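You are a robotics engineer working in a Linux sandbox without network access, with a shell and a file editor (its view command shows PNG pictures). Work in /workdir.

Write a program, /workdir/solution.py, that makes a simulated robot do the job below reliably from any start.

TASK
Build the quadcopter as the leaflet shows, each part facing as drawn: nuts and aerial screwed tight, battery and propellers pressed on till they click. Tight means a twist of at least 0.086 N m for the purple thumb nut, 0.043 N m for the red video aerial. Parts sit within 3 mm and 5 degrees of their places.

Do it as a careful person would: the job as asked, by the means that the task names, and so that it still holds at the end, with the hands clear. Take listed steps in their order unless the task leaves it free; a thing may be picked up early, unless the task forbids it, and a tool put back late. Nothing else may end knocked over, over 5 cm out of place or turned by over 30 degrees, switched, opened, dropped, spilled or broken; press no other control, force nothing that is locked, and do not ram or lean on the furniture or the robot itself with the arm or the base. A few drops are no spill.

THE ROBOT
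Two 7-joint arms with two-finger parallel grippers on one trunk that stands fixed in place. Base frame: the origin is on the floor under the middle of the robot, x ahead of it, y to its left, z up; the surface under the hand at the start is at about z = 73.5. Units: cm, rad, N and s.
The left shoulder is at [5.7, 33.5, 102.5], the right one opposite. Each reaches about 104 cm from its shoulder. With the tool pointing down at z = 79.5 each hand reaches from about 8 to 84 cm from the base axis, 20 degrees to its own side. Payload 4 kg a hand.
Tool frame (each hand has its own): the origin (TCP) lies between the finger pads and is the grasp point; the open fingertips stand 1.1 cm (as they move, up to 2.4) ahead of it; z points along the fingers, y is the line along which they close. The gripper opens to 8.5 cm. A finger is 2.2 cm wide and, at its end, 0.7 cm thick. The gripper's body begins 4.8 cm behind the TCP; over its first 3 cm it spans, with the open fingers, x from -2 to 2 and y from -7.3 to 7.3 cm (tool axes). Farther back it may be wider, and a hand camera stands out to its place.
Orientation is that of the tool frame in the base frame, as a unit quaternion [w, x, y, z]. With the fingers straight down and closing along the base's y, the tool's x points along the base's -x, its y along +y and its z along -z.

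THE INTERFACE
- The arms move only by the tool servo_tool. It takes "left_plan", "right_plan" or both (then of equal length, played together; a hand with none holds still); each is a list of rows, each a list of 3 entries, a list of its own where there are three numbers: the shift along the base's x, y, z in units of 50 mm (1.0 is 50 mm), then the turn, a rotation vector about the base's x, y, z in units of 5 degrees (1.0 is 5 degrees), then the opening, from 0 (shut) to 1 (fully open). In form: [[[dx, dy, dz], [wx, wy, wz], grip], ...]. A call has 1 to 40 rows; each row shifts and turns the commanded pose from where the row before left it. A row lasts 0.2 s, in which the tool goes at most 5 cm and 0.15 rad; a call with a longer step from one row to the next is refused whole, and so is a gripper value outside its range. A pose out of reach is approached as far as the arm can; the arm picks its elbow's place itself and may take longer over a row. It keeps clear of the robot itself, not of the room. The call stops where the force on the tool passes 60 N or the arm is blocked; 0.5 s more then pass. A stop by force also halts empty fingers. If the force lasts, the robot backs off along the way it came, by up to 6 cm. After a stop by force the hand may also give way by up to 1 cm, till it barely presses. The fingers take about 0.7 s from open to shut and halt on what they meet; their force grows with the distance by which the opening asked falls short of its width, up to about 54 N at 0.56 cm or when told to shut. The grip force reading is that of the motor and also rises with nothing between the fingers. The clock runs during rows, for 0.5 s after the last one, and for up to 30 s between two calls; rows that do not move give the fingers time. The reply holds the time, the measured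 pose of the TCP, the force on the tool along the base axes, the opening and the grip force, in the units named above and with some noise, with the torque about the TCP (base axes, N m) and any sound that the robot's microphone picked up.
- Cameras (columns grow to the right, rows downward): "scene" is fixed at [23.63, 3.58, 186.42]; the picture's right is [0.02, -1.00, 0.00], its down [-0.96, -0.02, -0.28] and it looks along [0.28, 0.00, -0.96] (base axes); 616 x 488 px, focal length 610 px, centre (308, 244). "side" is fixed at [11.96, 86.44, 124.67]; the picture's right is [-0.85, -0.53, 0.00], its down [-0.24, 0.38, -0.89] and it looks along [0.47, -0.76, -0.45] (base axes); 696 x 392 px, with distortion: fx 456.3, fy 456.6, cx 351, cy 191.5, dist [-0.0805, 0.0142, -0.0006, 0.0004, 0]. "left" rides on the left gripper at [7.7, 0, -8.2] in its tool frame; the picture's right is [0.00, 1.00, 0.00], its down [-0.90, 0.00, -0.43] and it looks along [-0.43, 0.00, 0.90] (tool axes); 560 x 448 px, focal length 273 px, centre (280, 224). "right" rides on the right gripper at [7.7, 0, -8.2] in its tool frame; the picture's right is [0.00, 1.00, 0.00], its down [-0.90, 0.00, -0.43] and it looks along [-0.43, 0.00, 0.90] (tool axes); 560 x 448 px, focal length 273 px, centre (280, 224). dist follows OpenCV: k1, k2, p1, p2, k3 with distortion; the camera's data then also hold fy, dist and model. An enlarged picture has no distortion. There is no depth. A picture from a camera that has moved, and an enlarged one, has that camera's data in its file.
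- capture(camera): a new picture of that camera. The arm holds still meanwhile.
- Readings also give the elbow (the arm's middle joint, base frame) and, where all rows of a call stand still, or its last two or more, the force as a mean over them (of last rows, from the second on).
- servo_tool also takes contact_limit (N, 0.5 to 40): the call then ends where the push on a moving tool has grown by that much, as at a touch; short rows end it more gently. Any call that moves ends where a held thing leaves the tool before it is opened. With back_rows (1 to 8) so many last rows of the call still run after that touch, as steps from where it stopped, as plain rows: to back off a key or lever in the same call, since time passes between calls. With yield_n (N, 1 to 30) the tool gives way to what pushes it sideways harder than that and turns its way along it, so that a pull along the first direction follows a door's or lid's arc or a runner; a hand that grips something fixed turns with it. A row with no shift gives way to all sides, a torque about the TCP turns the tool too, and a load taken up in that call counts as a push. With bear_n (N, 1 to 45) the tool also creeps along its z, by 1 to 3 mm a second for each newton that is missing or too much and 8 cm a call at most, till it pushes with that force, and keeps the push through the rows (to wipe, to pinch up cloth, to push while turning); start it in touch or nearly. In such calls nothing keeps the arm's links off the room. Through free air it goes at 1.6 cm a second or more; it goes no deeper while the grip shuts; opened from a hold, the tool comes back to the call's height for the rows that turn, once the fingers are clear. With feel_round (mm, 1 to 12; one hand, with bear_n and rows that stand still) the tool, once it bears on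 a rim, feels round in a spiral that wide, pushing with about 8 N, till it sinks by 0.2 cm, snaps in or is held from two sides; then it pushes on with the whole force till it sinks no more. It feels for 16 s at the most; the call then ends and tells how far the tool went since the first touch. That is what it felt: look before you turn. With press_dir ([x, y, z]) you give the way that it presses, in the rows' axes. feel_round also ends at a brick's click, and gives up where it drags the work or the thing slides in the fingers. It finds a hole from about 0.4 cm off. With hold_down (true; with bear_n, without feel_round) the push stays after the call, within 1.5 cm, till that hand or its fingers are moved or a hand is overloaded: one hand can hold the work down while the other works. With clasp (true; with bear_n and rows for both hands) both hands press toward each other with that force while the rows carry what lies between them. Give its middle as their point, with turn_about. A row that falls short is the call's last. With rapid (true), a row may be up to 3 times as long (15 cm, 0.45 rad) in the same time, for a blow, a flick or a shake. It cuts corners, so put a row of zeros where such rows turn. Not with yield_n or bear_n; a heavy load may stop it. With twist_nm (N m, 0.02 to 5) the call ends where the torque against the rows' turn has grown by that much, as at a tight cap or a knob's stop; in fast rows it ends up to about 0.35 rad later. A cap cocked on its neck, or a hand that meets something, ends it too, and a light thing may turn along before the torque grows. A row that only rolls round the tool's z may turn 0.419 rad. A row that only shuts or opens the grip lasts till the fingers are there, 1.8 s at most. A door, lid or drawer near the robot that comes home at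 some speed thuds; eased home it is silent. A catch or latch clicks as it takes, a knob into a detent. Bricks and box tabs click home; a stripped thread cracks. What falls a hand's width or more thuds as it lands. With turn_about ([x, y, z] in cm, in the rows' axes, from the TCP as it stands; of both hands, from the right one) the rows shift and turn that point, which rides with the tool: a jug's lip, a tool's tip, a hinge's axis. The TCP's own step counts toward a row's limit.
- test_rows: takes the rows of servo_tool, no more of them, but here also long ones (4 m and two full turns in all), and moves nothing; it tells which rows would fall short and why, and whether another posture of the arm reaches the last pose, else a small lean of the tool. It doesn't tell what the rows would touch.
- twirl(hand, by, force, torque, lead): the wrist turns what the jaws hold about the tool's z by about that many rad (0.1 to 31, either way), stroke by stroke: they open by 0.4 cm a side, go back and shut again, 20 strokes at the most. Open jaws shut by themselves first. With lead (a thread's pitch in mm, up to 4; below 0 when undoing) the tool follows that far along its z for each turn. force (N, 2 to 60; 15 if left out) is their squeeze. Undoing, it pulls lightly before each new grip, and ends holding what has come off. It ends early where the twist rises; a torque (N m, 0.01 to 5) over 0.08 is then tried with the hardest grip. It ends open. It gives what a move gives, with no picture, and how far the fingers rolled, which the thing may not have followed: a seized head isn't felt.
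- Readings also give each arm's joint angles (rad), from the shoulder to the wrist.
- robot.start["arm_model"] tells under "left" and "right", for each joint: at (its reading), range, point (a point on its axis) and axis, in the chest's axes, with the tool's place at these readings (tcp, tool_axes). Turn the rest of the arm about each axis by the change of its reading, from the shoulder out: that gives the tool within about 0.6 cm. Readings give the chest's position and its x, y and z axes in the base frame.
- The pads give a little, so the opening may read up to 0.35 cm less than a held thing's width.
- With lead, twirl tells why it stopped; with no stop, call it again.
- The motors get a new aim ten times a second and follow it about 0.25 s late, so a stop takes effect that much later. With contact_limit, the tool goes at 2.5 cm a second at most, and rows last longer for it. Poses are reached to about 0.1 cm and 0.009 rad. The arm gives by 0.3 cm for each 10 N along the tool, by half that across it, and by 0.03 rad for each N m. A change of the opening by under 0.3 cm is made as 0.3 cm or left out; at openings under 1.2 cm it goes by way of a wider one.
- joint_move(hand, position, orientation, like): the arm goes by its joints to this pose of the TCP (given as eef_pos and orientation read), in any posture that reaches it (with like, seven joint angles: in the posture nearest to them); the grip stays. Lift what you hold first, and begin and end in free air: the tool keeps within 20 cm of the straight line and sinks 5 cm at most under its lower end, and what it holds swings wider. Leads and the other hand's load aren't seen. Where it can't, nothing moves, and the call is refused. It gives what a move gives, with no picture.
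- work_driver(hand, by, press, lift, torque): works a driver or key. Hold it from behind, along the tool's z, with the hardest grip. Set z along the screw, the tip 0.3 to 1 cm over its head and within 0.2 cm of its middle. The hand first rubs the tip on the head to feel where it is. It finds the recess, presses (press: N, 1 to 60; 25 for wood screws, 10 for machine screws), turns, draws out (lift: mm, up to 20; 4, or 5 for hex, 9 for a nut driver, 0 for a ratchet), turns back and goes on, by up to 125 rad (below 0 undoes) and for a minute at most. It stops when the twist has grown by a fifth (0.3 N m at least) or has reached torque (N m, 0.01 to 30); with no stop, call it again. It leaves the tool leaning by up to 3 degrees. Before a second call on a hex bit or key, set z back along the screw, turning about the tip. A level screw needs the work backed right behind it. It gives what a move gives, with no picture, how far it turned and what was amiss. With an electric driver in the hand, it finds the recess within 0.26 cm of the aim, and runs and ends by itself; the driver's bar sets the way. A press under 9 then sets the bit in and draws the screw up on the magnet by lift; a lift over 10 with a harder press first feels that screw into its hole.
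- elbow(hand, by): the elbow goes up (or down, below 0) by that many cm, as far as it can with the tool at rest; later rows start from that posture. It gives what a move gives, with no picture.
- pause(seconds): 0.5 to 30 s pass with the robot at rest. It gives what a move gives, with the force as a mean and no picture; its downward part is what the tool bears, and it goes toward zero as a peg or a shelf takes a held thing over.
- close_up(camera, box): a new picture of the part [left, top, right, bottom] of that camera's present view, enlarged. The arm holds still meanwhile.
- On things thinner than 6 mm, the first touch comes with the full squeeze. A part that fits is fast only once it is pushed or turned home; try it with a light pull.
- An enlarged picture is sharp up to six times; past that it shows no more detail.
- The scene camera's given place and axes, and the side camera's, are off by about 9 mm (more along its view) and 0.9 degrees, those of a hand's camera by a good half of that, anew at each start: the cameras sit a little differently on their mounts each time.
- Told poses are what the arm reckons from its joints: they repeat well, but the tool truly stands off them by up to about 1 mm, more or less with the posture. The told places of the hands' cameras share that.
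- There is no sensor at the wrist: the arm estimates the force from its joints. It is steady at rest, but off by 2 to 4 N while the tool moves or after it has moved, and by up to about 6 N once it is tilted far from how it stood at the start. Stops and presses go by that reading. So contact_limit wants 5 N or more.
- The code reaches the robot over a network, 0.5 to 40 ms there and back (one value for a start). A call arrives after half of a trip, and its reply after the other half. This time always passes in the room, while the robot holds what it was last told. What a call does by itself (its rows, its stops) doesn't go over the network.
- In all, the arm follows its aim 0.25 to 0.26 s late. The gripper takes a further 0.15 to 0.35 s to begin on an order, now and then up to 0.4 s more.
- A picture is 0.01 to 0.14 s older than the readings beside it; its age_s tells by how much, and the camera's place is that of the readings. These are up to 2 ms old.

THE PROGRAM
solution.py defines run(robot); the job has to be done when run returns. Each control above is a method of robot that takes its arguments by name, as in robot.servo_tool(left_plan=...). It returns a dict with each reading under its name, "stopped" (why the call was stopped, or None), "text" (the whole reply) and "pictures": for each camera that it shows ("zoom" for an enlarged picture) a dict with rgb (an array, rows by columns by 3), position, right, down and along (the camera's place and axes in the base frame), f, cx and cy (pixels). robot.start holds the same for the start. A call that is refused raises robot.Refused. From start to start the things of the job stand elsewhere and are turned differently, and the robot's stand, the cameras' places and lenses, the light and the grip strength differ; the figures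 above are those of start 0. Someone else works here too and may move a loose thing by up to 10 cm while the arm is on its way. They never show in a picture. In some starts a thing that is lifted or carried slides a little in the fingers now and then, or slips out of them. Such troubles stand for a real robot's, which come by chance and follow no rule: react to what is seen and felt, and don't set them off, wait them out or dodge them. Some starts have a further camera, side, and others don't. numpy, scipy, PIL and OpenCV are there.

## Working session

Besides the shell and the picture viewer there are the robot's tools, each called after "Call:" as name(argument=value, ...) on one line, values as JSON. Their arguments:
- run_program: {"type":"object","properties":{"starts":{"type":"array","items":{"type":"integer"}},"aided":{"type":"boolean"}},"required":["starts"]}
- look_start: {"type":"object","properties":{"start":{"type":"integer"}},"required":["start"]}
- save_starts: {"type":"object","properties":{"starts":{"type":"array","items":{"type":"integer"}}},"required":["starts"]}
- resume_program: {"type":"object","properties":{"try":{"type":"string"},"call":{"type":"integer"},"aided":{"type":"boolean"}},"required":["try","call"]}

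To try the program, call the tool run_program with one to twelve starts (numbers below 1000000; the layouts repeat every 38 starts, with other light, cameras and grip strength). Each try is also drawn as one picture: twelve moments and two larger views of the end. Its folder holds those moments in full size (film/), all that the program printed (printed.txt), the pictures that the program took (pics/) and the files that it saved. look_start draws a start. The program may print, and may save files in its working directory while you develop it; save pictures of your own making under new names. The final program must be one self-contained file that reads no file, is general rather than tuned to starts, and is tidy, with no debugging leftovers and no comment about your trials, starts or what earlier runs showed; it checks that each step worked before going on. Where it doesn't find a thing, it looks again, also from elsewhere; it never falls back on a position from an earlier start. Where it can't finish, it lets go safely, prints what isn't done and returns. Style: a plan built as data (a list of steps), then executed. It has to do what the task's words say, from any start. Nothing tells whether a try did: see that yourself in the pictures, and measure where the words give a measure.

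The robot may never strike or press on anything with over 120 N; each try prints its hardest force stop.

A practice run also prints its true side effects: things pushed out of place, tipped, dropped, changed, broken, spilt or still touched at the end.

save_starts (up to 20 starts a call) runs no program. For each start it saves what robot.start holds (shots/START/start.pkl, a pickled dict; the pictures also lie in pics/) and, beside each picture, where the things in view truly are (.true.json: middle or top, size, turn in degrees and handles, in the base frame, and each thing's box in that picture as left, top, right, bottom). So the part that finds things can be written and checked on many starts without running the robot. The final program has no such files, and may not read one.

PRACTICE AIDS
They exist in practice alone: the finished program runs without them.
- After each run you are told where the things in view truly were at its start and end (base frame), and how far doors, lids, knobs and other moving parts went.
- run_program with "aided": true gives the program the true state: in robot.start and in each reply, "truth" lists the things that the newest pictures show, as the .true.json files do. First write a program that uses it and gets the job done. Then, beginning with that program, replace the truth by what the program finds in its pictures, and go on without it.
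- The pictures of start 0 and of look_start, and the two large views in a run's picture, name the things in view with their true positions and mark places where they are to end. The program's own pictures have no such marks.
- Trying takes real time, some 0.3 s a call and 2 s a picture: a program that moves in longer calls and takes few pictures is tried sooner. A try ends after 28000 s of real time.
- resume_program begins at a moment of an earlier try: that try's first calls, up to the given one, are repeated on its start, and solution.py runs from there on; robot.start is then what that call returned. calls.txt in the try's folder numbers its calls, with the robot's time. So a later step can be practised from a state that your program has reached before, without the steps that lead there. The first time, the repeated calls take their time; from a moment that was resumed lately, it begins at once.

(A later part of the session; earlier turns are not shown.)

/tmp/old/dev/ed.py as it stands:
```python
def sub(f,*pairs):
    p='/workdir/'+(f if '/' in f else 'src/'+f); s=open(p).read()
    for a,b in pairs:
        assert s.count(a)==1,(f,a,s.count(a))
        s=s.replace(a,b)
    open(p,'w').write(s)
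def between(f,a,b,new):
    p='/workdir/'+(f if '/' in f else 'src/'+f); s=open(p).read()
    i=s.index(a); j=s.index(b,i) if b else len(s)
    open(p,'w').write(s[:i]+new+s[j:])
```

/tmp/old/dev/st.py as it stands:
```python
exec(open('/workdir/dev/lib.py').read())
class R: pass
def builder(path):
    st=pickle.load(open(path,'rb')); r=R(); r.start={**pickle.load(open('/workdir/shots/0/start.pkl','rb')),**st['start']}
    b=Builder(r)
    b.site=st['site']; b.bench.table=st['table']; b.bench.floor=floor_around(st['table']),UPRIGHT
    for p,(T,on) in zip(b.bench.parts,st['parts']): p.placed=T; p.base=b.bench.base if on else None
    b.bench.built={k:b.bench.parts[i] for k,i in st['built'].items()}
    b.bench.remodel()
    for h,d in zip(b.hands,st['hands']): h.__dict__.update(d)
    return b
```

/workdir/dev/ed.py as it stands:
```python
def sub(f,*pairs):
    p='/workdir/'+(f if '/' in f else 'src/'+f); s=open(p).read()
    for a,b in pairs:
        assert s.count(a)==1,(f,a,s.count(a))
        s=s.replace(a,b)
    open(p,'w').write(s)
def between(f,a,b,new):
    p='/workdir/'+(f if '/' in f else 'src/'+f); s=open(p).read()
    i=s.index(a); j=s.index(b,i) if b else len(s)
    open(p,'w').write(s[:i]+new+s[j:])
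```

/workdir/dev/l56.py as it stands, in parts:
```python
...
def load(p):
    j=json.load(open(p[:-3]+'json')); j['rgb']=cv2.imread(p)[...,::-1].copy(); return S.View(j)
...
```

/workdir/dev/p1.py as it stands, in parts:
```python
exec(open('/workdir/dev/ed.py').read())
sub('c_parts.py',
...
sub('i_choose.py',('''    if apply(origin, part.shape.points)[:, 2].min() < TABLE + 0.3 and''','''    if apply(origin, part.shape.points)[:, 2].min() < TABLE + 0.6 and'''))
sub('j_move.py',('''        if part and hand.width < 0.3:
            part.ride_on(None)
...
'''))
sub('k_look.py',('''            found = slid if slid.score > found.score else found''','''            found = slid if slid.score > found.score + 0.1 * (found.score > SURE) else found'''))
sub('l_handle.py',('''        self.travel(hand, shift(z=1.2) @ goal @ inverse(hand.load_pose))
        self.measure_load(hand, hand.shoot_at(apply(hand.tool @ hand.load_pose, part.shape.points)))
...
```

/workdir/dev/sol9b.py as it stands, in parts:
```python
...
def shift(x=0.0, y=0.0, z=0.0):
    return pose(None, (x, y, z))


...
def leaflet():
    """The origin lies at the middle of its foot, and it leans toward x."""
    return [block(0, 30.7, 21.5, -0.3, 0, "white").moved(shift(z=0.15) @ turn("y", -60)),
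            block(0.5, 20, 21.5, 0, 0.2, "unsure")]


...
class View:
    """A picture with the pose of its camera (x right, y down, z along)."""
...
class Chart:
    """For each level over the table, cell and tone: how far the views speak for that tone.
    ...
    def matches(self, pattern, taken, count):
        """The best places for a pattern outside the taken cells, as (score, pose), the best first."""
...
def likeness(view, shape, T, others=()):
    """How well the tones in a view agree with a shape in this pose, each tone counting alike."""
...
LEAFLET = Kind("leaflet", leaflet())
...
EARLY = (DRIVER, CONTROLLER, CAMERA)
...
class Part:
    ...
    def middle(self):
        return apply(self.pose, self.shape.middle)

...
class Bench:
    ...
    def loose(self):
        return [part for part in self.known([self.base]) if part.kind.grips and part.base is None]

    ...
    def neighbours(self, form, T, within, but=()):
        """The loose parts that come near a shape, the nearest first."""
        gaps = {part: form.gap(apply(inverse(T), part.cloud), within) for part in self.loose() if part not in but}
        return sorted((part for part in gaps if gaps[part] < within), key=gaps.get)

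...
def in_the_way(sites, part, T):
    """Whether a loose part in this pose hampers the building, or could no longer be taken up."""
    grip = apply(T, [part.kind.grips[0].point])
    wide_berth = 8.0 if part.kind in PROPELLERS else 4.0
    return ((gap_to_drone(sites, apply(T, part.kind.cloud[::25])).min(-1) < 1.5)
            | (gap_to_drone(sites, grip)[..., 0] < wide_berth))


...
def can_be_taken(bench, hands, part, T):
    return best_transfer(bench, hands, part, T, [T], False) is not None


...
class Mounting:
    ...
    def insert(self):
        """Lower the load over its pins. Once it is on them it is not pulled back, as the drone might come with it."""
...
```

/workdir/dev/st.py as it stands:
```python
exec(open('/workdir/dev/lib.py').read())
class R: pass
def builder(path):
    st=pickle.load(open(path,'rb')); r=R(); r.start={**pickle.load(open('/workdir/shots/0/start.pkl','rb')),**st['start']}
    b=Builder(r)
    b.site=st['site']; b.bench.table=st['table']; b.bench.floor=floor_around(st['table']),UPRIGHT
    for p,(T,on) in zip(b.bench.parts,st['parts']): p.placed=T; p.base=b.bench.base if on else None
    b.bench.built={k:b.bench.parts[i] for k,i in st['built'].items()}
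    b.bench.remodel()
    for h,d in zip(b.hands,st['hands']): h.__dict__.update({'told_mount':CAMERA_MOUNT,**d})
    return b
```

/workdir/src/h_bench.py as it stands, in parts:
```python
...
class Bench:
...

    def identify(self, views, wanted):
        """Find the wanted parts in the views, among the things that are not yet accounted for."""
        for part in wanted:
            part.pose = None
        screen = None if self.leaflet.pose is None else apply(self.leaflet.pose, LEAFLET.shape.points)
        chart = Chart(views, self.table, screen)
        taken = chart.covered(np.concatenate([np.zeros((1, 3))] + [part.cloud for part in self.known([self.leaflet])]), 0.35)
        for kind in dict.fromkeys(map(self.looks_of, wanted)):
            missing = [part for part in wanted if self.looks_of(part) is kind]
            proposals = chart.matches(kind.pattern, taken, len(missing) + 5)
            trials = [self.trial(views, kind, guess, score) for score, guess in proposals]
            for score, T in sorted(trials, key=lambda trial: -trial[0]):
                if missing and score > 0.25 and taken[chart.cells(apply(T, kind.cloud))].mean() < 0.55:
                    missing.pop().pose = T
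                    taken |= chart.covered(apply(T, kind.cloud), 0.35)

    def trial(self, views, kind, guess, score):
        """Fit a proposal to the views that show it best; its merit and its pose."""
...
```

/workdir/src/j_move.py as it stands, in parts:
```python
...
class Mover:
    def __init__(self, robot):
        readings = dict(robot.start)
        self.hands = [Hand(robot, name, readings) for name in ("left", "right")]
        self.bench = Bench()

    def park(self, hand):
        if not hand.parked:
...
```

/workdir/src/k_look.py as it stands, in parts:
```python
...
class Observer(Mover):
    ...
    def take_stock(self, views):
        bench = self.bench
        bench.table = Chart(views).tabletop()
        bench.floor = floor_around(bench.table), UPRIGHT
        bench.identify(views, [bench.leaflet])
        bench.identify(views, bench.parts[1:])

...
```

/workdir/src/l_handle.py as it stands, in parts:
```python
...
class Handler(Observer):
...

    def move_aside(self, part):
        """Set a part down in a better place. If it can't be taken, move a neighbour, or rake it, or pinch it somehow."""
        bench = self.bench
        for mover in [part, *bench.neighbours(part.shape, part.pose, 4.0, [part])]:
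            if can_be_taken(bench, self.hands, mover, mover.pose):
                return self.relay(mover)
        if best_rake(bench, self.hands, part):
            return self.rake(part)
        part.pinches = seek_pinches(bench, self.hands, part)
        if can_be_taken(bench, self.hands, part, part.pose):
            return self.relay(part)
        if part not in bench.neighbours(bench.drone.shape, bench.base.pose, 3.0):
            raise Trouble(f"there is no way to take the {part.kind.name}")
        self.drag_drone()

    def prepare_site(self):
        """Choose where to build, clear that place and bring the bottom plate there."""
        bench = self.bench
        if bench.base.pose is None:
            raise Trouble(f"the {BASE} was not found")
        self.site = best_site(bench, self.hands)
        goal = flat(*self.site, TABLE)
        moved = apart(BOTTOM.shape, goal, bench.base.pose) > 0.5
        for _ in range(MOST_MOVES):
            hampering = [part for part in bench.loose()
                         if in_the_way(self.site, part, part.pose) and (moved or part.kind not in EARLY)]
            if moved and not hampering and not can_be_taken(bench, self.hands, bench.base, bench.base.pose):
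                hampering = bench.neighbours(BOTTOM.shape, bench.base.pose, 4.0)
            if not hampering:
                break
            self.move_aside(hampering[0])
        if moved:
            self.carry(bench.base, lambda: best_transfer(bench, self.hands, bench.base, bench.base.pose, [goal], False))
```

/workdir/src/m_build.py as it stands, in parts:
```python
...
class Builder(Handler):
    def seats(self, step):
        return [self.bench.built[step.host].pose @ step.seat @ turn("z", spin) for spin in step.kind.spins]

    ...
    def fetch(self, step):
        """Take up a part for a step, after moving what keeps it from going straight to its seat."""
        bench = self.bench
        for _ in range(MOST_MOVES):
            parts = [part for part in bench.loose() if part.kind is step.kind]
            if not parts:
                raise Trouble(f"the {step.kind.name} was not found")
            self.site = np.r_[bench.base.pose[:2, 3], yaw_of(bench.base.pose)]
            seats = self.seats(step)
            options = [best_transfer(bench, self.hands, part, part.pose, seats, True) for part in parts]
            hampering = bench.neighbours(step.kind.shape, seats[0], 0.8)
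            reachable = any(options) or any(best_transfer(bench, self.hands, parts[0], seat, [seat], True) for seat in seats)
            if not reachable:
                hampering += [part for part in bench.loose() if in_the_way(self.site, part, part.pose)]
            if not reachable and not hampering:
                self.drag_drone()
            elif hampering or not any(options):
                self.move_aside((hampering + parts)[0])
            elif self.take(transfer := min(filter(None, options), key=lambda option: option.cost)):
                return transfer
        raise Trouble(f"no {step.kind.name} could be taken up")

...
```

```bash
cd /workdir && python - <<'E'
exec(open('/workdir/dev/ed.py').read())
sub('l_handle.py',
('''    def move_aside(self, part):
        """Set a part down in a better place. If it can't be taken, move a neighbour, or rake it, or pinch it somehow."""
        bench = self.bench
        for mover in [part, *bench.neighbours(part.shape, part.pose, 4.0, [part])]:
''','''    def burdens(self, part):
        """What lies on a part and can be taken off it."""
        over_it = self.bench.neighbours(part.shape, shift(z=0.5) @ part.pose, 0.0, [part])
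        return [other for other in over_it if can_be_taken(self.bench, self.hands, other, other.pose)]

    def move_aside(self, part):
        """Set a part down in a better place. If it can't be taken, move a neighbour, or rake it, or pinch it somehow."""
        bench = self.bench
        for mover in [*self.burdens(part), part, *bench.neighbours(part.shape, part.pose, 4.0, [part])]:
'''),
('''                         if in_the_way(self.site, part, part.pose) and (moved or part.kind not in EARLY)]
''','''                         if in_the_way(self.site, part, part.pose) and (moved or part.kind not in EARLY)]
            hampering += self.burdens(bench.base)
'''))
sub('m_build.py',
('''            hampering = bench.neighbours(step.kind.shape, seats[0], 0.8)
''','''            hampering = bench.neighbours(step.kind.shape, seats[0], 0.8)
            hampering += [burden for part in parts for burden in self.burdens(part)]
'''))
E
cat > dev/t19.py <<'E'
# how often burdens() fires in saved states
exec(open('/workdir/dev/st.py').read())
import collections
for d in sorted(sum([glob.glob(f'/workdir/runs/{r}_*') for r in sys.argv[1:]],[])):
    seen=set()
    for f in sorted(glob.glob(d+'/state_*.pkl'),key=lambda p:int(p.split('_')[-1][:-4])):
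        B=builder(f); b=B.bench
        for p in b.loose()+([b.base] if len(b.built)==1 and b.base.pose is not None else []):
            for o in b.neighbours(p.shape,shift(z=.5)@p.pose,0.0,[p]):
                k=(p.kind.name,o.kind.name)
                if k not in seen: seen.add(k); print(d[-12:],f.split('_')[-1],k,p.middle.round(1),o.middle.round(1),o in B.burdens(p),flush=True)
E
time python dev/t19.py 054 051 049 044 037; ls runs/05[45]_*/leaf2.pkl runs/0{49,51}_*/leaf2.pkl | wc -l
```

```text
037_start103 186.pkl ('bottom plate', 'driver board') [ 44.3 -13.9  76.4] [ 44.8 -13.5  76.1] True
/037_start86 107.pkl ('bottom plate', 'driver board') [55.4  5.2 76.4] [49.8  4.7 74.5] True
/037_start91 221.pkl ('bottom plate', 'driver board') [ 60.  -26.   76.4] [ 61.1 -23.5  75.3] False
/037_start96 318.pkl ('aerial', 'top plate') [37.5 15.9 74.3] [40.  22.1 75. ] True
044_start127 55.pkl ('aerial', 'white arm') [62.7 18.1 74.3] [60.2 25.9 76. ] True
054_start203 55.pkl ('aerial', 'white arm') [63.  17.9 74.3] [60.3 25.6 76. ] True
40
real	2m37.546s
user	1m16.740s
sys	0m2.820s
```

```bash
cd /workdir && sleep 45; cat > dev/l59.py <<'E'
import glob,pickle,numpy as np
R=[]
for f in sorted(glob.glob('runs/*/leaf2.pkl')):
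    out=pickle.load(open(f,'rb')); L=pickle.load(open(f.replace('leaf2','leaf'),'rb'))
    ref=np.median([T[:2,3] for T in (L['run'],L['out'][0][0],L['out'][0][1],L['out'][1][0],L['out'][1][1])],0)
    R.append((f.split('/')[1],ref,out))
print(len(R))
for n in (0,1):
  for p in (0,1,2,3,5,8,50):
    errs=[];mar=[]
    for d,ref,out in R:
        c=[(m*s**p,np.linalg.norm(T[:2,3]-ref)) for s,g,m,T in out[n]]
        errs.append(max(c)[1]); good=max([m for m,e in c if e<16],default=0); bad=max([m for m,e in c if e>=16],default=1e-9); mar.append((good/bad)**(1/(1+p)))
    print((8,16)[n],p,'worst errs',np.sort(errs)[-4:].round(1),'least margins',np.sort(mar)[:3].round(2))
E
python dev/l59.py
```

```text
46
8 0 worst errs [ 1.5  1.5  4.7 64.3] least margins [0.99 1.54 1.54]
8 1 worst errs [ 1.5  1.5  4.7 64.3] least margins [0.97 1.24 1.34]
8 2 worst errs [ 1.5  1.5  1.6 64.3] least margins [0.96 1.16 1.26]
8 3 worst errs [ 1.5  1.5  1.6 64.3] least margins [0.96 1.14 1.21]
8 5 worst errs [ 1.5  1.5  1.6 64.3] least margins [0.98 1.12 1.16]
8 8 worst errs [ 1.5  1.5  1.6 64.3] least margins [0.99 1.1  1.13]
8 50 worst errs [1.5 1.5 1.6 3.9] least margins [1.01 1.08 1.08]
16 0 worst errs [ 1.6  2.1  9.5 12.2] least margins [1.15 1.74 2.31]
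16 1 worst errs [1.6 2.1 6.7 7.8] least margins [1.15 1.49 1.57]
16 2 worst errs [1.4 1.6 2.1 2.2] least margins [1.16 1.38 1.41]
16 3 worst errs [1.6 1.7 2.1 2.2] least margins [1.16 1.29 1.37]
16 5 worst errs [1.6 1.7 2.1 2.2] least margins [1.16 1.21 1.3 ]
16 8 worst errs [1.6 1.7 2.1 2.2] least margins [1.16 1.16 1.25]
16 50 worst errs [2.2 3.3 3.9 4.7] least margins [1.1  1.16 1.16]
```

```bash
cd /workdir && cat > dev/l60.py <<'E'
import glob,pickle,numpy as np,sys,json,cv2
sys.path.insert(0,'/workdir/dev'); import sol9b as S
R=[]
for f in sorted(glob.glob('runs/*/leaf2.pkl')):
    out=pickle.load(open(f,'rb')); L=pickle.load(open(f.replace('leaf2','leaf'),'rb'))
    ref=np.median([T[:2,3] for T in (L['run'],L['out'][0][0],L['out'][0][1],L['out'][1][0],L['out'][1][1])],0)
    p=f.replace('leaf2.pkl','pics/000_scene.png'); j=json.load(open(p[:-3]+'json')); j['rgb']=cv2.imread(p)[...,::-1].copy(); v=S.View(j)
    out=[[(s,m,S.likeness(v,S.LEAFLET.shape,T),np.linalg.norm(T[:2,3]-ref)) for s,g,m,T in o] for o in out]
    R.append((f.split('/')[1],out))
print('true likeness',np.percentile([min(o[1],key=lambda c:c[3])[2] for _,o in R],[0,5,50,100]).round(2))
print('false likeness',np.percentile([c[2] for _,o in R for k in o for c in k if c[3]>30],[0,50,95,100]).round(2))
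print([np.round(c,2).tolist() for d,o in R if d=='055_start35' for c in o[0]])
for n in (0,1):
  for p,q in ((2,0),(0,1),(0,2),(2,1),(2,2),(1,2),(1,3)):
    errs=[];mar=[]
    for d,out in R:
        c=[(m*s**p*l**q,e) for s,m,l,e in out[n]]
        errs.append(max(c)[1]); good=max([m for m,e in c if e<16],default=0); bad=max([m for m,e in c if e>=16],default=1e-9); mar.append(good/max(bad,1e-9))
    print((8,16)[n],p,q,'worst errs',np.sort(errs)[-4:].round(1),'least margins',np.sort(mar)[:3].round(2))
E
python dev/l60.py
```

```text
true likeness [0.72 0.8  0.91 0.97]
false likeness [0.   0.42 1.   1.  ]
[[0.85, 0.44, 0.97, 0.91], [0.84, 0.42, 0.42, 57.58], [0.83, 0.55, 0.24, 64.26], [0.79, 0.54, 0.89, 4.75], [0.79, 0.34, 0.12, 68.12], [0.77, 0.32, 0.81, 8.83]]
8 2 0 worst errs [ 1.5  1.5  1.6 64.3] least margins [0.89 1.57 2.  ]
8 0 1 worst errs [1.5 1.5 4.7 4.7] least margins [1.8  1.83 1.94]
8 0 2 worst errs [1.5 1.5 4.7 4.7] least margins [1.57 1.8  1.91]
8 2 1 worst errs [1.5 1.5 1.5 1.6] least margins [1.87 2.32 2.46]
8 2 2 worst errs [1.5 1.5 1.5 1.6] least margins [2.22 2.28 2.37]
8 1 2 worst errs [1.5 1.5 1.5 4.7] least margins [1.89 2.06 2.1 ]
8 1 3 worst errs [1.5 1.5 1.5 4.7] least margins [1.62 1.92 2.28]
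16 2 0 worst errs [1.4 1.6 2.1 2.2] least margins [1.54 2.61 2.81]
16 0 1 worst errs [1.6 2.1 2.2 9.5] least margins [1.21 2.09 2.43]
16 0 2 worst errs [1.4 1.6 2.1 2.2] least margins [1.26 1.89 2.64]
16 2 1 worst errs [1.4 1.6 2.1 2.2] least margins [1.61 2.36 3.82]
16 2 2 worst errs [1.4 1.6 2.1 2.2] least margins [1.69 2.14 3.5 ]
16 1 2 worst errs [1.4 1.6 2.1 2.2] least margins [1.46 2.01 3.04]
16 1 3 worst errs [1.4 1.6 2.1 2.2] least margins [1.53 1.82 2.79]
```

```bash
cd /workdir && python - <<'E'
exec(open('/workdir/dev/ed.py').read())
sub('h_bench.py',
('''    def identify(self, views, wanted):
''','''    def find_leaflet(self, views, overview):
        """The leaflet is too large for any one of the views, so the chart and an overview have a say in where it stands."""
        chart, outcomes = Chart(views, self.table), [(0.0, None)]
        for score, guess in chart.matches(LEAFLET.pattern, np.zeros(chart.size, bool), 6):
            merit, T = self.trial(views, LEAFLET, guess, score)
            outcomes.append((merit * score ** 2 * likeness(overview, LEAFLET.shape, T), T))
        self.leaflet.pose = max(outcomes, key=lambda outcome: outcome[0])[1]

    def identify(self, views, wanted):
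'''))
sub('k_look.py',("        bench.identify(views, [bench.leaflet])\n","        bench.find_leaflet(views, self.overview)\n"))
sub('j_move.py',("        self.bench = Bench()\n","        self.bench = Bench()\n        self.overview = View(robot.start[\"pictures\"][\"scene\"])\n"))
E
cat dev/quick.py; dev/snap.sh ctx10a; dev/build.sh dev/dbg.py dev/quick.py
```

```text
def _screw(self):
    hand=self.hand; hand.load=None
    hand.send("twirl",hand=hand.name,by=2,force=15,torque=SNUG,lead=PITCH); hand.opening=max(hand.width,hand.grip.width+0.7)
    self.seat_on_host=self.seat_on_host@shift(z=self.step.stop-0.03)
Mounting.screw=_screw
```

Call:
run_program(starts=[31,32,69,70,35,203])

```text
start 31: the program ran to its end; ended at 1274 s after 715 calls; force stops 0; side effects: none; picture: runs/056_start31/film.png
truly, at the start (base frame, cm): drone bottom plate middle [67.9, -10.1, 76.2], turned -86.0 degrees; blue motor driver board middle [63.1, 11.3, 74.1], turned -144.0 degrees; purple flight controller middle [54.3, -0.3, 74.1], turned 134.0 degrees; small drone camera middle [47.5, -23.3, 74.8], turned -95.0 degrees; drone top plate middle [65.3, 31.3, 74.1], turned -88.0 degrees; red motor arm middle [46.0, -10.7, 76.0], turned 95.0 degrees; red motor arm middle [54.7, 19.9, 76.0], turned -174.0 degrees; white motor arm middle [74.9, 3.0, 76.0], turned -7.0 degrees; white motor arm middle [96.3, 23.7, 76.0], turned -98.0 degrees; purple thumb nut middle [70.7, 20.3, 74.4], turned -152.0 degrees; purple thumb nut middle [56.1, 9.2, 74.4], turned 85.0 degrees; purple thumb nut middle [47.8, 25.0, 74.4], turned 79.0 degrees; purple thumb nut middle [65.1, 22.4, 74.4], turned 110.0 degrees; red video aerial middle [67.1, 31.5, 75.0], turned -169.0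 degrees; grey flight battery middle [75.2, -28.5, 75.0], turned -157.0 degrees; yellow propeller middle [51.8, -33.9, 74.6], turned -60.0 degrees
truly, at the end (base frame, cm): drone bottom plate middle [58.0, 3.9, 76.2], turned -101.0 degrees; blue motor driver board middle [59.0, 3.8, 75.0], turned -101.0 degrees; purple flight controller middle [58.2, 3.9, 76.0], turned -101.0 degrees; small drone camera middle [51.4, 5.2, 75.7], turned -101.0 degrees; drone top plate middle [58.0, 3.9, 78.1], turned -101.0 degrees; red motor arm middle [53.1, 11.4, 76.0], turned 124.0 degrees; red motor arm middle [50.7, -1.2, 76.0], turned -146.0 degrees; white motor arm middle [65.6, 9.0, 76.0], turned 35.0 degrees; white motor arm middle [63.2, -3.6, 76.0], turned -56.0 degrees; purple thumb nut middle [62.2, 6.6, 79.0], turned 101.0 degrees; purple thumb nut middle [54.2, 1.2, 79.0], turned -20.0 degrees; purple thumb nut middle [55.5, 7.9, 79.0], turned -64.0 degrees; purple thumb nut middle [60.9, -0.1, 79.0], turned -3.0 degrees; red video aerial middle [64.5, 2.7, 81.7], turned 165.0 degrees; grey flight battery middle [58.2, 3.9, 79.3], turned -101.0 degrees; yellow propeller middle [50.5, 12.8, 78.8], turned -114.0 degrees
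The quadcopter is built.

start 32: the program ran to its end; ended at 1497 s after 838 calls; force stops 0; side effects: none; picture: runs/056_start32/film.png
truly, at the start (base frame, cm): drone bottom plate middle [64.3, 4.7, 76.2], turned 95.0 degrees; blue motor driver board middle [51.7, 3.4, 74.1], turned -175.0 degrees; purple flight controller middle [75.4, 27.7, 74.1], turned -115.0 degrees; small drone camera middle [49.5, -31.8, 74.8], turned 98.0 degrees; drone top plate middle [57.9, 47.7, 74.1], turned -88.0 degrees; red motor arm middle [57.5, 33.2, 76.0], turned -83.0 degrees; red motor arm middle [56.5, 21.6, 76.0], turned 178.0 degrees; white motor arm middle [63.2, 58.2, 76.0], turned -2.0 degrees; white motor arm middle [85.8, -0.4, 76.0], turned -40.0 degrees; purple thumb nut middle [76.9, 57.4, 74.4], turned 36.0 degrees; purple thumb nut middle [48.5, 23.7, 74.4], turned 135.0 degrees; purple thumb nut middle [70.8, 43.8, 74.4], turned -7.0 degrees; purple thumb nut middle [67.7, 28.3, 74.4], turned 117.0 degrees; red video aerial middle [55.4, 46.3, 74.6], turned -172.0 degrees; grey flight battery middle [81.1, 11.4, 75.0], turned -165.0 degrees; yellow propeller middle [53.2, -11.0, 74.6], turned 121.0 degrees
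truly, at the end (base frame, cm): drone bottom plate middle [61.8, 25.5, 76.2], turned 95.0 degrees; blue motor driver board middle [60.9, 25.5, 75.0], turned 96.0 degrees; purple flight controller middle [61.7, 25.5, 76.0], turned 96.0 degrees; small drone camera middle [68.7, 26.2, 75.7], turned 96.0 degrees; drone top plate middle [61.8, 25.5, 78.1], turned 95.0 degrees; red motor arm middle [67.4, 32.5, 76.0], turned 51.0 degrees; red motor arm middle [68.6, 19.7, 76.0], turned -42.0 degrees; white motor arm middle [54.8, 31.4, 76.0], turned 138.0 degrees; white motor arm middle [55.8, 18.6, 76.0], turned -131.0 degrees; purple thumb nut middle [58.6, 21.8, 79.0], turned -56.0 degrees; purple thumb nut middle [64.8, 29.2, 79.0], turned 22.0 degrees; purple thumb nut middle [58.0, 28.6, 79.0], turned -115.0 degrees; purple thumb nut middle [65.4, 22.4, 79.0], turned 127.0 degrees; red video aerial middle [55.3, 24.9, 81.7], turned 69.0 degrees; grey flight battery middle [61.7, 25.5, 79.3], turned 96.0 degrees; yellow propeller middle [69.7, 16.9, 78.8], turned -162.0 degrees
The quadcopter is built.

start 69: the program ran to its end; ended at 1177 s after 675 calls; force stops 0; side effects: none; picture: runs/056_start69/film.png
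truly, at the start (base frame, cm): drone bottom plate middle [67.9, -10.1, 76.2], turned -86.0 degrees; blue motor driver board middle [63.1, 11.3, 74.1], turned -144.0 degrees; purple flight controller middle [54.3, -0.3, 74.1], turned 134.0 degrees; small drone camera middle [47.5, -23.3, 74.8], turned -95.0 degrees; drone top plate middle [65.3, 31.3, 74.1], turned -88.0 degrees; red motor arm middle [46.0, -10.7, 76.0], turned 95.0 degrees; red motor arm middle [54.7, 19.9, 76.0], turned -174.0 degrees; white motor arm middle [74.9, 3.0, 76.0], turned -7.0 degrees; white motor arm middle [96.3, 23.7, 76.0], turned -98.0 degrees; purple thumb nut middle [70.7, 20.3, 74.4], turned -152.0 degrees; purple thumb nut middle [56.1, 9.2, 74.4], turned 85.0 degrees; purple thumb nut middle [47.8, 25.0, 74.4], turned 79.0 degrees; purple thumb nut middle [65.1, 22.4, 74.4], turned 110.0 degrees; red video aerial middle [67.1, 31.5, 75.0], turned -169.0 degrees; grey flight battery middle [75.2, -28.5, 75.0], turned -157.0 degrees; yellow propeller middle [51.8, -33.9, 74.6], turned -60.0 degrees
truly, at the end (base frame, cm): drone bottom plate middle [58.3, -8.2, 76.2], turned -69.0 degrees; blue motor driver board middle [59.1, -7.9, 75.0], turned -69.0 degrees; purple flight controller middle [58.4, -8.2, 76.0], turned -69.0 degrees; small drone camera middle [51.9, -10.7, 75.7], turned -70.0 degrees; drone top plate middle [58.3, -8.2, 78.1], turned -69.0 degrees; red motor arm middle [54.7, -16.5, 76.0], turned -115.0 degrees; red motor arm middle [50.1, -4.6, 76.0], turned 157.0 degrees; white motor arm middle [66.6, -12.0, 76.0], turned -26.0 degrees; white motor arm middle [62.0, 0.1, 76.0], turned 67.0 degrees; purple thumb nut middle [62.8, -10.1, 79.0], turned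 52.0 degrees; purple thumb nut middle [56.5, -12.6, 79.0], turned -30.0 degrees; purple thumb nut middle [60.3, -3.8, 79.0], turned -41.0 degrees; purple thumb nut middle [54.0, -6.2, 79.0], turned -13.0 degrees; red video aerial middle [64.4, -5.9, 81.7], turned 180.0 degrees; grey flight battery middle [58.4, -8.2, 79.3], turned -69.0 degrees; yellow propeller middle [47.1, -4.8, 78.8], turned -82.0 degrees
The quadcopter is built.

start 70: the program ran to its end; ended at 1327 s after 630 calls; force stops 0; side effects: none; picture: runs/056_start70/film.png
truly, at the start (base frame, cm): drone bottom plate middle [64.3, 4.7, 76.2], turned 95.0 degrees; blue motor driver board middle [51.7, 3.4, 74.1], turned -175.0 degrees; purple flight controller middle [75.4, 27.7, 74.1], turned -115.0 degrees; small drone camera middle [49.5, -31.8, 74.8], turned 98.0 degrees; drone top plate middle [57.9, 47.7, 74.1], turned -88.0 degrees; red motor arm middle [57.5, 33.2, 76.0], turned -83.0 degrees; red motor arm middle [56.5, 21.6, 76.0], turned 178.0 degrees; white motor arm middle [63.2, 58.2, 76.0], turned -2.0 degrees; white motor arm middle [85.8, -0.4, 76.0], turned -40.0 degrees; purple thumb nut middle [76.9, 57.4, 74.4], turned 36.0 degrees; purple thumb nut middle [48.5, 23.7, 74.4], turned 135.0 degrees; purple thumb nut middle [70.8, 43.8, 74.4], turned -7.0 degrees; purple thumb nut middle [67.7, 28.3, 74.4], turned 117.0 degrees; red video aerial middle [55.4, 46.3, 74.6], turned -172.0 degrees; grey flight battery middle [81.1, 11.4, 75.0], turned -165.0 degrees; yellow propeller middle [53.2, -11.0, 74.6], turned 121.0 degrees
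truly, at the end (base frame, cm): drone bottom plate middle [62.2, 24.0, 76.2], turned 95.0 degrees; blue motor driver board middle [61.2, 23.9, 75.0], turned 95.0 degrees; purple flight controller middle [62.0, 23.9, 76.0], turned 95.0 degrees; small drone camera middle [69.0, 24.5, 75.7], turned 94.0 degrees; drone top plate middle [57.9, 47.7, 74.2], turned -88.0 degrees; red motor arm middle [67.8, 30.8, 76.0], turned 49.0 degrees; red motor arm middle [68.9, 18.1, 76.0], turned -40.0 degrees; white motor arm middle [55.1, 29.8, 76.0], turned 139.0 degrees; white motor arm middle [56.2, 17.1, 76.0], turned -131.0 degrees; purple thumb nut middle [76.9, 57.4, 74.4], turned 36.0 degrees; purple thumb nut middle [48.5, 23.7, 74.4], turned 135.0 degrees; purple thumb nut middle [70.8, 43.8, 74.4], turned -7.0 degrees; purple thumb nut middle [64.2, 38.0, 74.4], turned 117.0 degrees; red video aerial middle [55.4, 46.3, 74.6], turned -172.0 degrees; grey flight battery middle [81.1, 11.4, 75.0], turned -165.0 degrees; yellow propeller middle [53.2, -11.0, 74.6], turned 121.0 degrees
Not done: mounting the top plate, mounting the front left nut, mounting the front right nut, mounting the rear left nut, mounting the rear right nut, mounting the aerial, mounting the battery, mounting the front left propeller, mounting the front right propeller, mounting the rear left propeller, mounting the rear right propeller

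start 35: the program ran to its end; ended at 816 s after 488 calls; force stops 0; side effects: none; picture: runs/056_start35/film.png
truly, at the start (base frame, cm): drone bottom plate middle [49.3, 0.0, 76.2], turned -90.0 degrees; blue motor driver board middle [33.2, 11.8, 74.1], turned 66.0 degrees; purple flight controller middle [44.0, 9.9, 74.1], turned -76.0 degrees; small drone camera middle [52.1, -12.1, 74.8], turned 3.0 degrees; drone top plate middle [43.3, 46.8, 74.1], turned -92.0 degrees; red motor arm middle [33.6, 24.1, 76.0], turned 95.0 degrees; red motor arm middle [68.4, 11.4, 76.0], turned 78.0 degrees; white motor arm middle [50.1, 13.1, 76.0], turned 88.0 degrees; white motor arm middle [56.3, 35.5, 76.0], turned -35.0 degrees; purple thumb nut middle [63.1, 22.2, 74.4], turned -73.0 degrees; purple thumb nut middle [39.2, 29.4, 74.4], turned -19.0 degrees; purple thumb nut middle [56.9, 45.9, 74.4], turned -46.0 degrees; purple thumb nut middle [45.8, 21.2, 74.4], turned 1.0 degrees; red video aerial middle [34.5, 34.2, 74.3], turned 160.0 degrees; grey flight battery middle [63.0, -8.6, 75.0], turned 10.0 degrees; yellow propeller middle [33.0, -4.1, 74.6], turned -112.0 degrees
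truly, at the end (base frame, cm): drone bottom plate middle [49.2, -0.1, 76.2], turned -90.0 degrees; blue motor driver board middle [50.2, -0.1, 75.0], turned -90.0 degrees; purple flight controller middle [49.4, -0.1, 76.0], turned -90.0 degrees; small drone camera middle [42.4, -0.2, 75.7], turned -90.0 degrees; drone top plate middle [49.2, -0.1, 78.1], turned -90.0 degrees; red motor arm middle [43.1, -6.6, 76.0], turned -134.0 degrees; red motor arm middle [43.0, 6.3, 76.0], turned 134.0 degrees; white motor arm middle [55.8, 6.3, 76.0], turned 45.0 degrees; white motor arm middle [55.9, -6.4, 76.0], turned -43.0 degrees; purple thumb nut middle [46.0, -3.6, 79.0], turned 155.0 degrees; purple thumb nut middle [52.8, 3.3, 79.0], turned -147.0 degrees; purple thumb nut middle [46.0, 3.2, 79.0], turned -161.0 degrees; purple thumb nut middle [52.8, -3.5, 79.0], turned -114.0 degrees; red video aerial middle [55.8, -0.1, 81.7], turned -48.0 degrees; grey flight battery middle [49.4, -0.1, 79.3], turned -90.0 degrees; yellow propeller middle [40.2, 7.3, 78.8], turned -105.0 degrees
The quadcopter is built.

start 203: the program ran to its end; ended at 1007 s after 593 calls; force stops 0; side effects: none; picture: runs/056_start203/film.png
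truly, at the start (base frame, cm): drone bottom plate middle [62.7, 3.5, 76.2], turned -176.0 degrees; blue motor driver board middle [44.9, 17.4, 74.1], turned -172.0 degrees; purple flight controller middle [48.7, 29.4, 74.1], turned -101.0 degrees; small drone camera middle [43.1, 9.6, 74.8], turned -160.0 degrees; drone top plate middle [39.0, 55.6, 74.1], turned 146.0 degrees; red motor arm middle [51.0, 46.0, 76.0], turned 91.0 degrees; red motor arm middle [39.5, 38.7, 76.0], turned 156.0 degrees; white motor arm middle [71.3, 54.0, 76.0], turned 115.0 degrees; white motor arm middle [60.3, 25.8, 76.0], turned -47.0 degrees; purple thumb nut middle [57.2, 38.7, 74.4], turned -82.0 degrees; purple thumb nut middle [54.6, 15.8, 74.4], turned 146.0 degrees; purple thumb nut middle [70.2, 26.1, 74.4], turned 29.0 degrees; purple thumb nut middle [52.0, 37.9, 74.4], turned 80.0 degrees; red video aerial middle [62.7, 18.1, 74.3], turned 2.0 degrees; grey flight battery middle [69.0, -13.1, 75.0], turned 154.0 degrees; yellow propeller middle [39.7, -5.0, 74.6], turned -106.0 degrees
truly, at the end (base frame, cm): drone bottom plate middle [52.2, -5.8, 76.2], turned -177.0 degrees; blue motor driver board middle [52.2, -6.7, 75.0], turned -177.0 degrees; purple flight controller middle [52.2, -5.9, 76.0], turned -177.0 degrees; small drone camera middle [51.8, 1.1, 75.7], turned -177.0 degrees; drone top plate middle [52.2, -5.8, 78.1], turned -177.0 degrees; red motor arm middle [58.1, 0.9, 76.0], turned 50.0 degrees; red motor arm middle [45.4, 0.1, 76.0], turned 139.0 degrees; white motor arm middle [58.9, -11.9, 76.0], turned -41.0 degrees; white motor arm middle [46.1, -12.6, 76.0], turned -133.0 degrees; purple thumb nut middle [49.0, -9.5, 79.0], turned 155.0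 degrees; purple thumb nut middle [48.6, -2.7, 79.0], turned 35.0 degrees; purple thumb nut middle [55.8, -9.1, 79.0], turned -87.0 degrees; purple thumb nut middle [55.4, -2.3, 79.0], turned -51.0 degrees; red video aerial middle [52.5, -12.3, 81.7], turned 36.0 degrees; grey flight battery middle [52.2, -5.9, 79.3], turned -177.0 degrees; yellow propeller middle [60.9, 2.1, 78.8], turned -70.0 degrees
The quadcopter is built.
```

```bash
cd /workdir; ls runs | grep ^056; grep TROUBLE runs/056_*/log.txt | cut -c1-260; cat dev/lg.sh
```

```text
056_start203
056_start31
056_start32
056_start35
056_start69
056_start70
runs/056_start203/log.txt:[160] TROUBLE the red arm slipped out of the fingers
runs/056_start203/log.txt:[229] TROUBLE the red arm slipped out of the fingers
runs/056_start203/log.txt:[350] TROUBLE the thumb nut slipped out of the fingers
runs/056_start31/log.txt:[149] TROUBLE the drone is not where it was
runs/056_start31/log.txt:[198] TROUBLE the driver board has slid in the fingers
runs/056_start31/log.txt:[199] TROUBLE the driver board has shifted in the fingers
runs/056_start31/log.txt:[201] TROUBLE the driver board slipped out of the fingers
runs/056_start31/log.txt:[279] TROUBLE the fingers did not get hold of the camera
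runs/056_start32/log.txt:[269] TROUBLE the left hand fell short of its pose
runs/056_start32/log.txt:[305] TROUBLE the white arm is not where it was
runs/056_start32/log.txt:[501] TROUBLE the thumb nut slipped out of the fingers
runs/056_start32/log.txt:[545] TROUBLE the thumb nut is not where it was
runs/056_start35/log.txt:[157] TROUBLE the red arm has slid in the fingers
runs/056_start69/log.txt:[217] TROUBLE the white arm is not where it was
runs/056_start69/log.txt:[437] TROUBLE the fingers did not get hold of the thumb nut
runs/056_start70/log.txt:[275] TROUBLE the left hand fell short of its pose
runs/056_start70/log.txt:[358] TROUBLE there is no way to take the aerial
runs/056_start70/log.txt:[389] TROUBLE there is no way to take the aerial
runs/056_start70/log.txt:[419] TROUBLE there is no way to take the aerial
runs/056_start70/log.txt:[449] TROUBLE there is no way to take the aerial
runs/056_start70/log.txt:[479] TROUBLE there is no way to take the aerial
runs/056_start70/log.txt:[509] TROUBLE there is no way to take the aerial
runs/056_start70/log.txt:[539] TROUBLE there is no way to take the aerial
runs/056_start70/log.txt:[569] TROUBLE there is no way to take the aerial
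runs/056_start70/log.txt:[599] TROUBLE there is no way to take the aerial
runs/056_start70/log.txt:[629] TROUBLE there is no way to take the aerial
#!/bin/bash
# lg.sh RUN from to [width]: log lines between two call numbers
awk -v a=$2 -v b=$3 '{n=substr($1,2)+0} n>=a && n<=b' /workdir/runs/$1/log.txt | sed 's/; the commanded pose is now the measured one//; s/contact_limit/cl/; s/ real [0-9]*//; s/, /,/g; s/-0\.0\([],]\)/0\1/g; s/0\.0\([],]\)/0\1/g' | cut -c1-${4:-170}
```

```bash
cd /workdir; cat src/l_handle.py
```

```text
# ----------------------------------------------------------------------------
# Handling: taking parts up and setting them down.
# ----------------------------------------------------------------------------

MOST_MOVES = 12


class Handler(Observer):
    site = None

    def approach(self, transfer):
        transfer.hand.opening = min(FULL_OPENING, transfer.grip.width + 2.5)
        self.travel(transfer.hand, transfer.part.pose @ transfer.hold @ STAND_OFF)

    def close_in(self, transfer):
        """Bring the fingers round a part and shut them; whether they then stand as wide as its grip."""
        hand, tool = transfer.hand, transfer.part.pose @ transfer.hold
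        hand.opening = transfer.opening
        hand.go(tool @ shift(z=-3.5), tool @ shift(z=-2.5))
        if not hand.go(tool, contact_limit=8):
            return False
        hand.set_opening(0)
        return abs(hand.width + 0.1 - transfer.grip.width) < 0.35

    def grasp(self, transfer):
        part, hand, grip = transfer.part, transfer.hand, transfer.grip
        tool = part.pose @ transfer.hold
        load_pose = self.measure_grasp(hand, part, grip) if self.close_in(transfer) else None
        if load_pose is None:
            hand.shunned.append((tool, max(0.9, 2 * hand.strain(tool))))
            hand.set_opening(max(transfer.opening, hand.width))
            hand.go(tool @ shift(z=-5))
            if part.base is None:
                part.pose = None
            raise Trouble(f"the fingers did not get hold of the {part.kind.name}")
        part.pose = hand.tool @ load_pose
        hand.load, hand.grip, hand.load_pose, hand.origin = part, grip, load_pose, part.pose

    def take(self, transfer):
        """Take up a part as planned; False if it lies so differently that it has to be planned anew."""
        part, hand, planned = transfer.part, transfer.hand, transfer.part.pose
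        self.approach(transfer)
        self.spot(hand, part)
        if not part.kind.period:
            part.pose = part.pose @ turn("z", yaw_of(inverse(part.pose) @ planned))
        if apart(part.shape, planned, part.pose) > 0.8:
            return False
        self.grasp(transfer)
        way = way_out(self.bench, hand)
        hand.go(*([shift(*way) @ hand.tool] if way[:2].any() else []), shift(*way + 1.2 * UP) @ hand.tool)
        self.check_load(hand)
        return True

    def lower(self, hand, goal, force=8):
        """Lower the load toward a pose till it touches; how high above that pose it is then."""
        hand.go(shift(z=hand.tool[2, 3] - (goal @ inverse(hand.load_pose))[2, 3]) @ goal @ inverse(hand.load_pose))
        hand.slide(-(self.height_over(hand, goal) + 1.0) * UP, 0.2, contact_limit=force)
        self.check_load(hand)
        return self.height_over(hand, goal)

    def touch_down(self, hand, goal):
        """Lower the load onto the table, once more if it stops early, as the force reading may mislead."""
        height = self.lower(hand, goal, 6)
        return self.lower(hand, goal, 6) if height > 0.3 else height

    def height_over(self, hand, goal):
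        return (hand.tool @ hand.load_pose)[2, 3] - goal[2, 3]

    def release(self, hand, play=0.7):
        if hand.load:
            hand.load.pose, hand.load = hand.tool @ hand.load_pose, None
            hand.set_opening(hand.grip.width + play)
        hand.go(hand.tool @ STAND_OFF)

    def set_down(self, hand, goal):
        part = hand.load
        self.travel(hand, shift(z=1.8) @ goal @ inverse(hand.load_pose))
        if self.touch_down(hand, goal) > 1.3:
            raise Trouble(f"the {part.kind.name} met something where it was to be set down")
        self.release(hand)
        part.pose = goal
        if tilt_of(goal) < 5:
            return self.spot(hand, part)
        hand.slide(-6 * hand.tool[:3, 2])
        if not self.examine(part):
            raise Trouble(f"the {part.kind.name} is not where it was set down")

    def let_go(self, hand):
        """Put back what the hand holds, and raise the hand."""
        if hand.load and hand.load.base is None:
            hand.slide(1.5 * UP)
            self.check_load(hand)
            part, goal = hand.load, best_berth(self.bench, hand, self.site)
            self.head_for(hand, shift(z=2.5) @ goal @ inverse(hand.load_pose))
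            self.touch_down(hand, goal)
            self.release(hand, 1.4)
            part.pose = goal
        if hand.load:
            self.release(hand)
        for _ in range(3):
            if hand.tool[2, 3] < TABLE + 17:
                hand.slide((TABLE + 18 - hand.tool[2, 3]) * UP)

    def carry(self, part, choose):
        """Move a part as the choice has it, choosing anew if it is found elsewhere."""
        entangled = self.bench.room(part.shape, part.pose, [part]) < 0.3
        for _ in range(4):
            transfer = choose()
            if transfer is None:
                raise Trouble(f"there is no way to take the {part.kind.name}")
            if self.take(transfer):
                self.set_down(transfer.hand, transfer.goal)
                if entangled:
                    self.review()
                return
        raise Trouble(f"the {part.kind.name} keeps moving")

    def rake(self, part):
        """Draw a part over the table with the fingertips, to where it may be taken."""
        for measured in (False, True):
            choice = best_rake(self.bench, self.hands, part)
            if choice is None:
                raise Trouble(f"there is no way to take the {part.kind.name}")
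            hand, tool, way = choice
            hand.opening = RAKE_OPENING
            self.travel(hand, shift(z=4) @ tool)
            if not measured:
                self.spot(hand, part)
        if hand.go(tool, contact_limit=6):
            hand.slide(way, 0.5, contact_limit=10)
        hand.slide(8 * UP)
        self.review()

    def drag_drone(self):
        """Drag the drone a little way over the table, clear of other parts and better within reach."""
        choice = best_drag(self.bench, self.hands)
        if choice is None:
            raise Trouble("there is no way to drag the drone")
        transfer, way = choice
        hand, base = transfer.hand, self.bench.base
        self.approach(transfer)
        self.measure_drone(hand, hand.shoot_at(base.cloud), 1.0)
        if self.close_in(transfer):
            start = hand.tool
            hand.slide(way, 0.5, contact_limit=15)
            base.pose = hand.tool @ inverse(start) @ base.pose
        hand.set_opening(max(transfer.opening, hand.width))
        self.release(hand)
        self.review()

    def relay(self, part):
        step = next(step for step in PLAN if step.kind is part.kind and step.name not in self.bench.built)
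        seats = [flat(*self.site, TABLE) @ place_in_drone(step) @ turn("z", spin) for spin in part.kind.spins]
        self.carry(part, lambda: best_relay(self.bench, self.hands, part, self.site, seats))

    def burdens(self, part):
        """What lies on a part and can be taken off it."""
        over_it = self.bench.neighbours(part.shape, shift(z=0.5) @ part.pose, 0.0, [part])
        return [other for other in over_it if can_be_taken(self.bench, self.hands, other, other.pose)]

    def move_aside(self, part):
        """Set a part down in a better place. If it can't be taken, move a neighbour, or rake it, or pinch it somehow."""
        bench = self.bench
        for mover in [*self.burdens(part), part, *bench.neighbours(part.shape, part.pose, 4.0, [part])]:
            if can_be_taken(bench, self.hands, mover, mover.pose):
                return self.relay(mover)
        if best_rake(bench, self.hands, part):
            return self.rake(part)
        part.pinches = seek_pinches(bench, self.hands, part)
        if can_be_taken(bench, self.hands, part, part.pose):
            return self.relay(part)
        if part not in bench.neighbours(bench.drone.shape, bench.base.pose, 3.0):
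            raise Trouble(f"there is no way to take the {part.kind.name}")
        self.drag_drone()

    def prepare_site(self):
        """Choose where to build, clear that place and bring the bottom plate there."""
        bench = self.bench
        if bench.base.pose is None:
            raise Trouble(f"the {BASE} was not found")
        self.site = best_site(bench, self.hands)
        goal = flat(*self.site, TABLE)
        moved = apart(BOTTOM.shape, goal, bench.base.pose) > 0.5
        for _ in range(MOST_MOVES):
            hampering = [part for part in bench.loose()
                         if in_the_way(self.site, part, part.pose) and (moved or part.kind not in EARLY)]
            hampering += self.burdens(bench.base)
            if moved and not hampering and not can_be_taken(bench, self.hands, bench.base, bench.base.pose):
                hampering = bench.neighbours(BOTTOM.shape, bench.base.pose, 4.0)
            if not hampering:
                break
            self.move_aside(hampering[0])
        if moved:
            self.carry(bench.base, lambda: best_transfer(bench, self.hands, bench.base, bench.base.pose, [goal], False))
```

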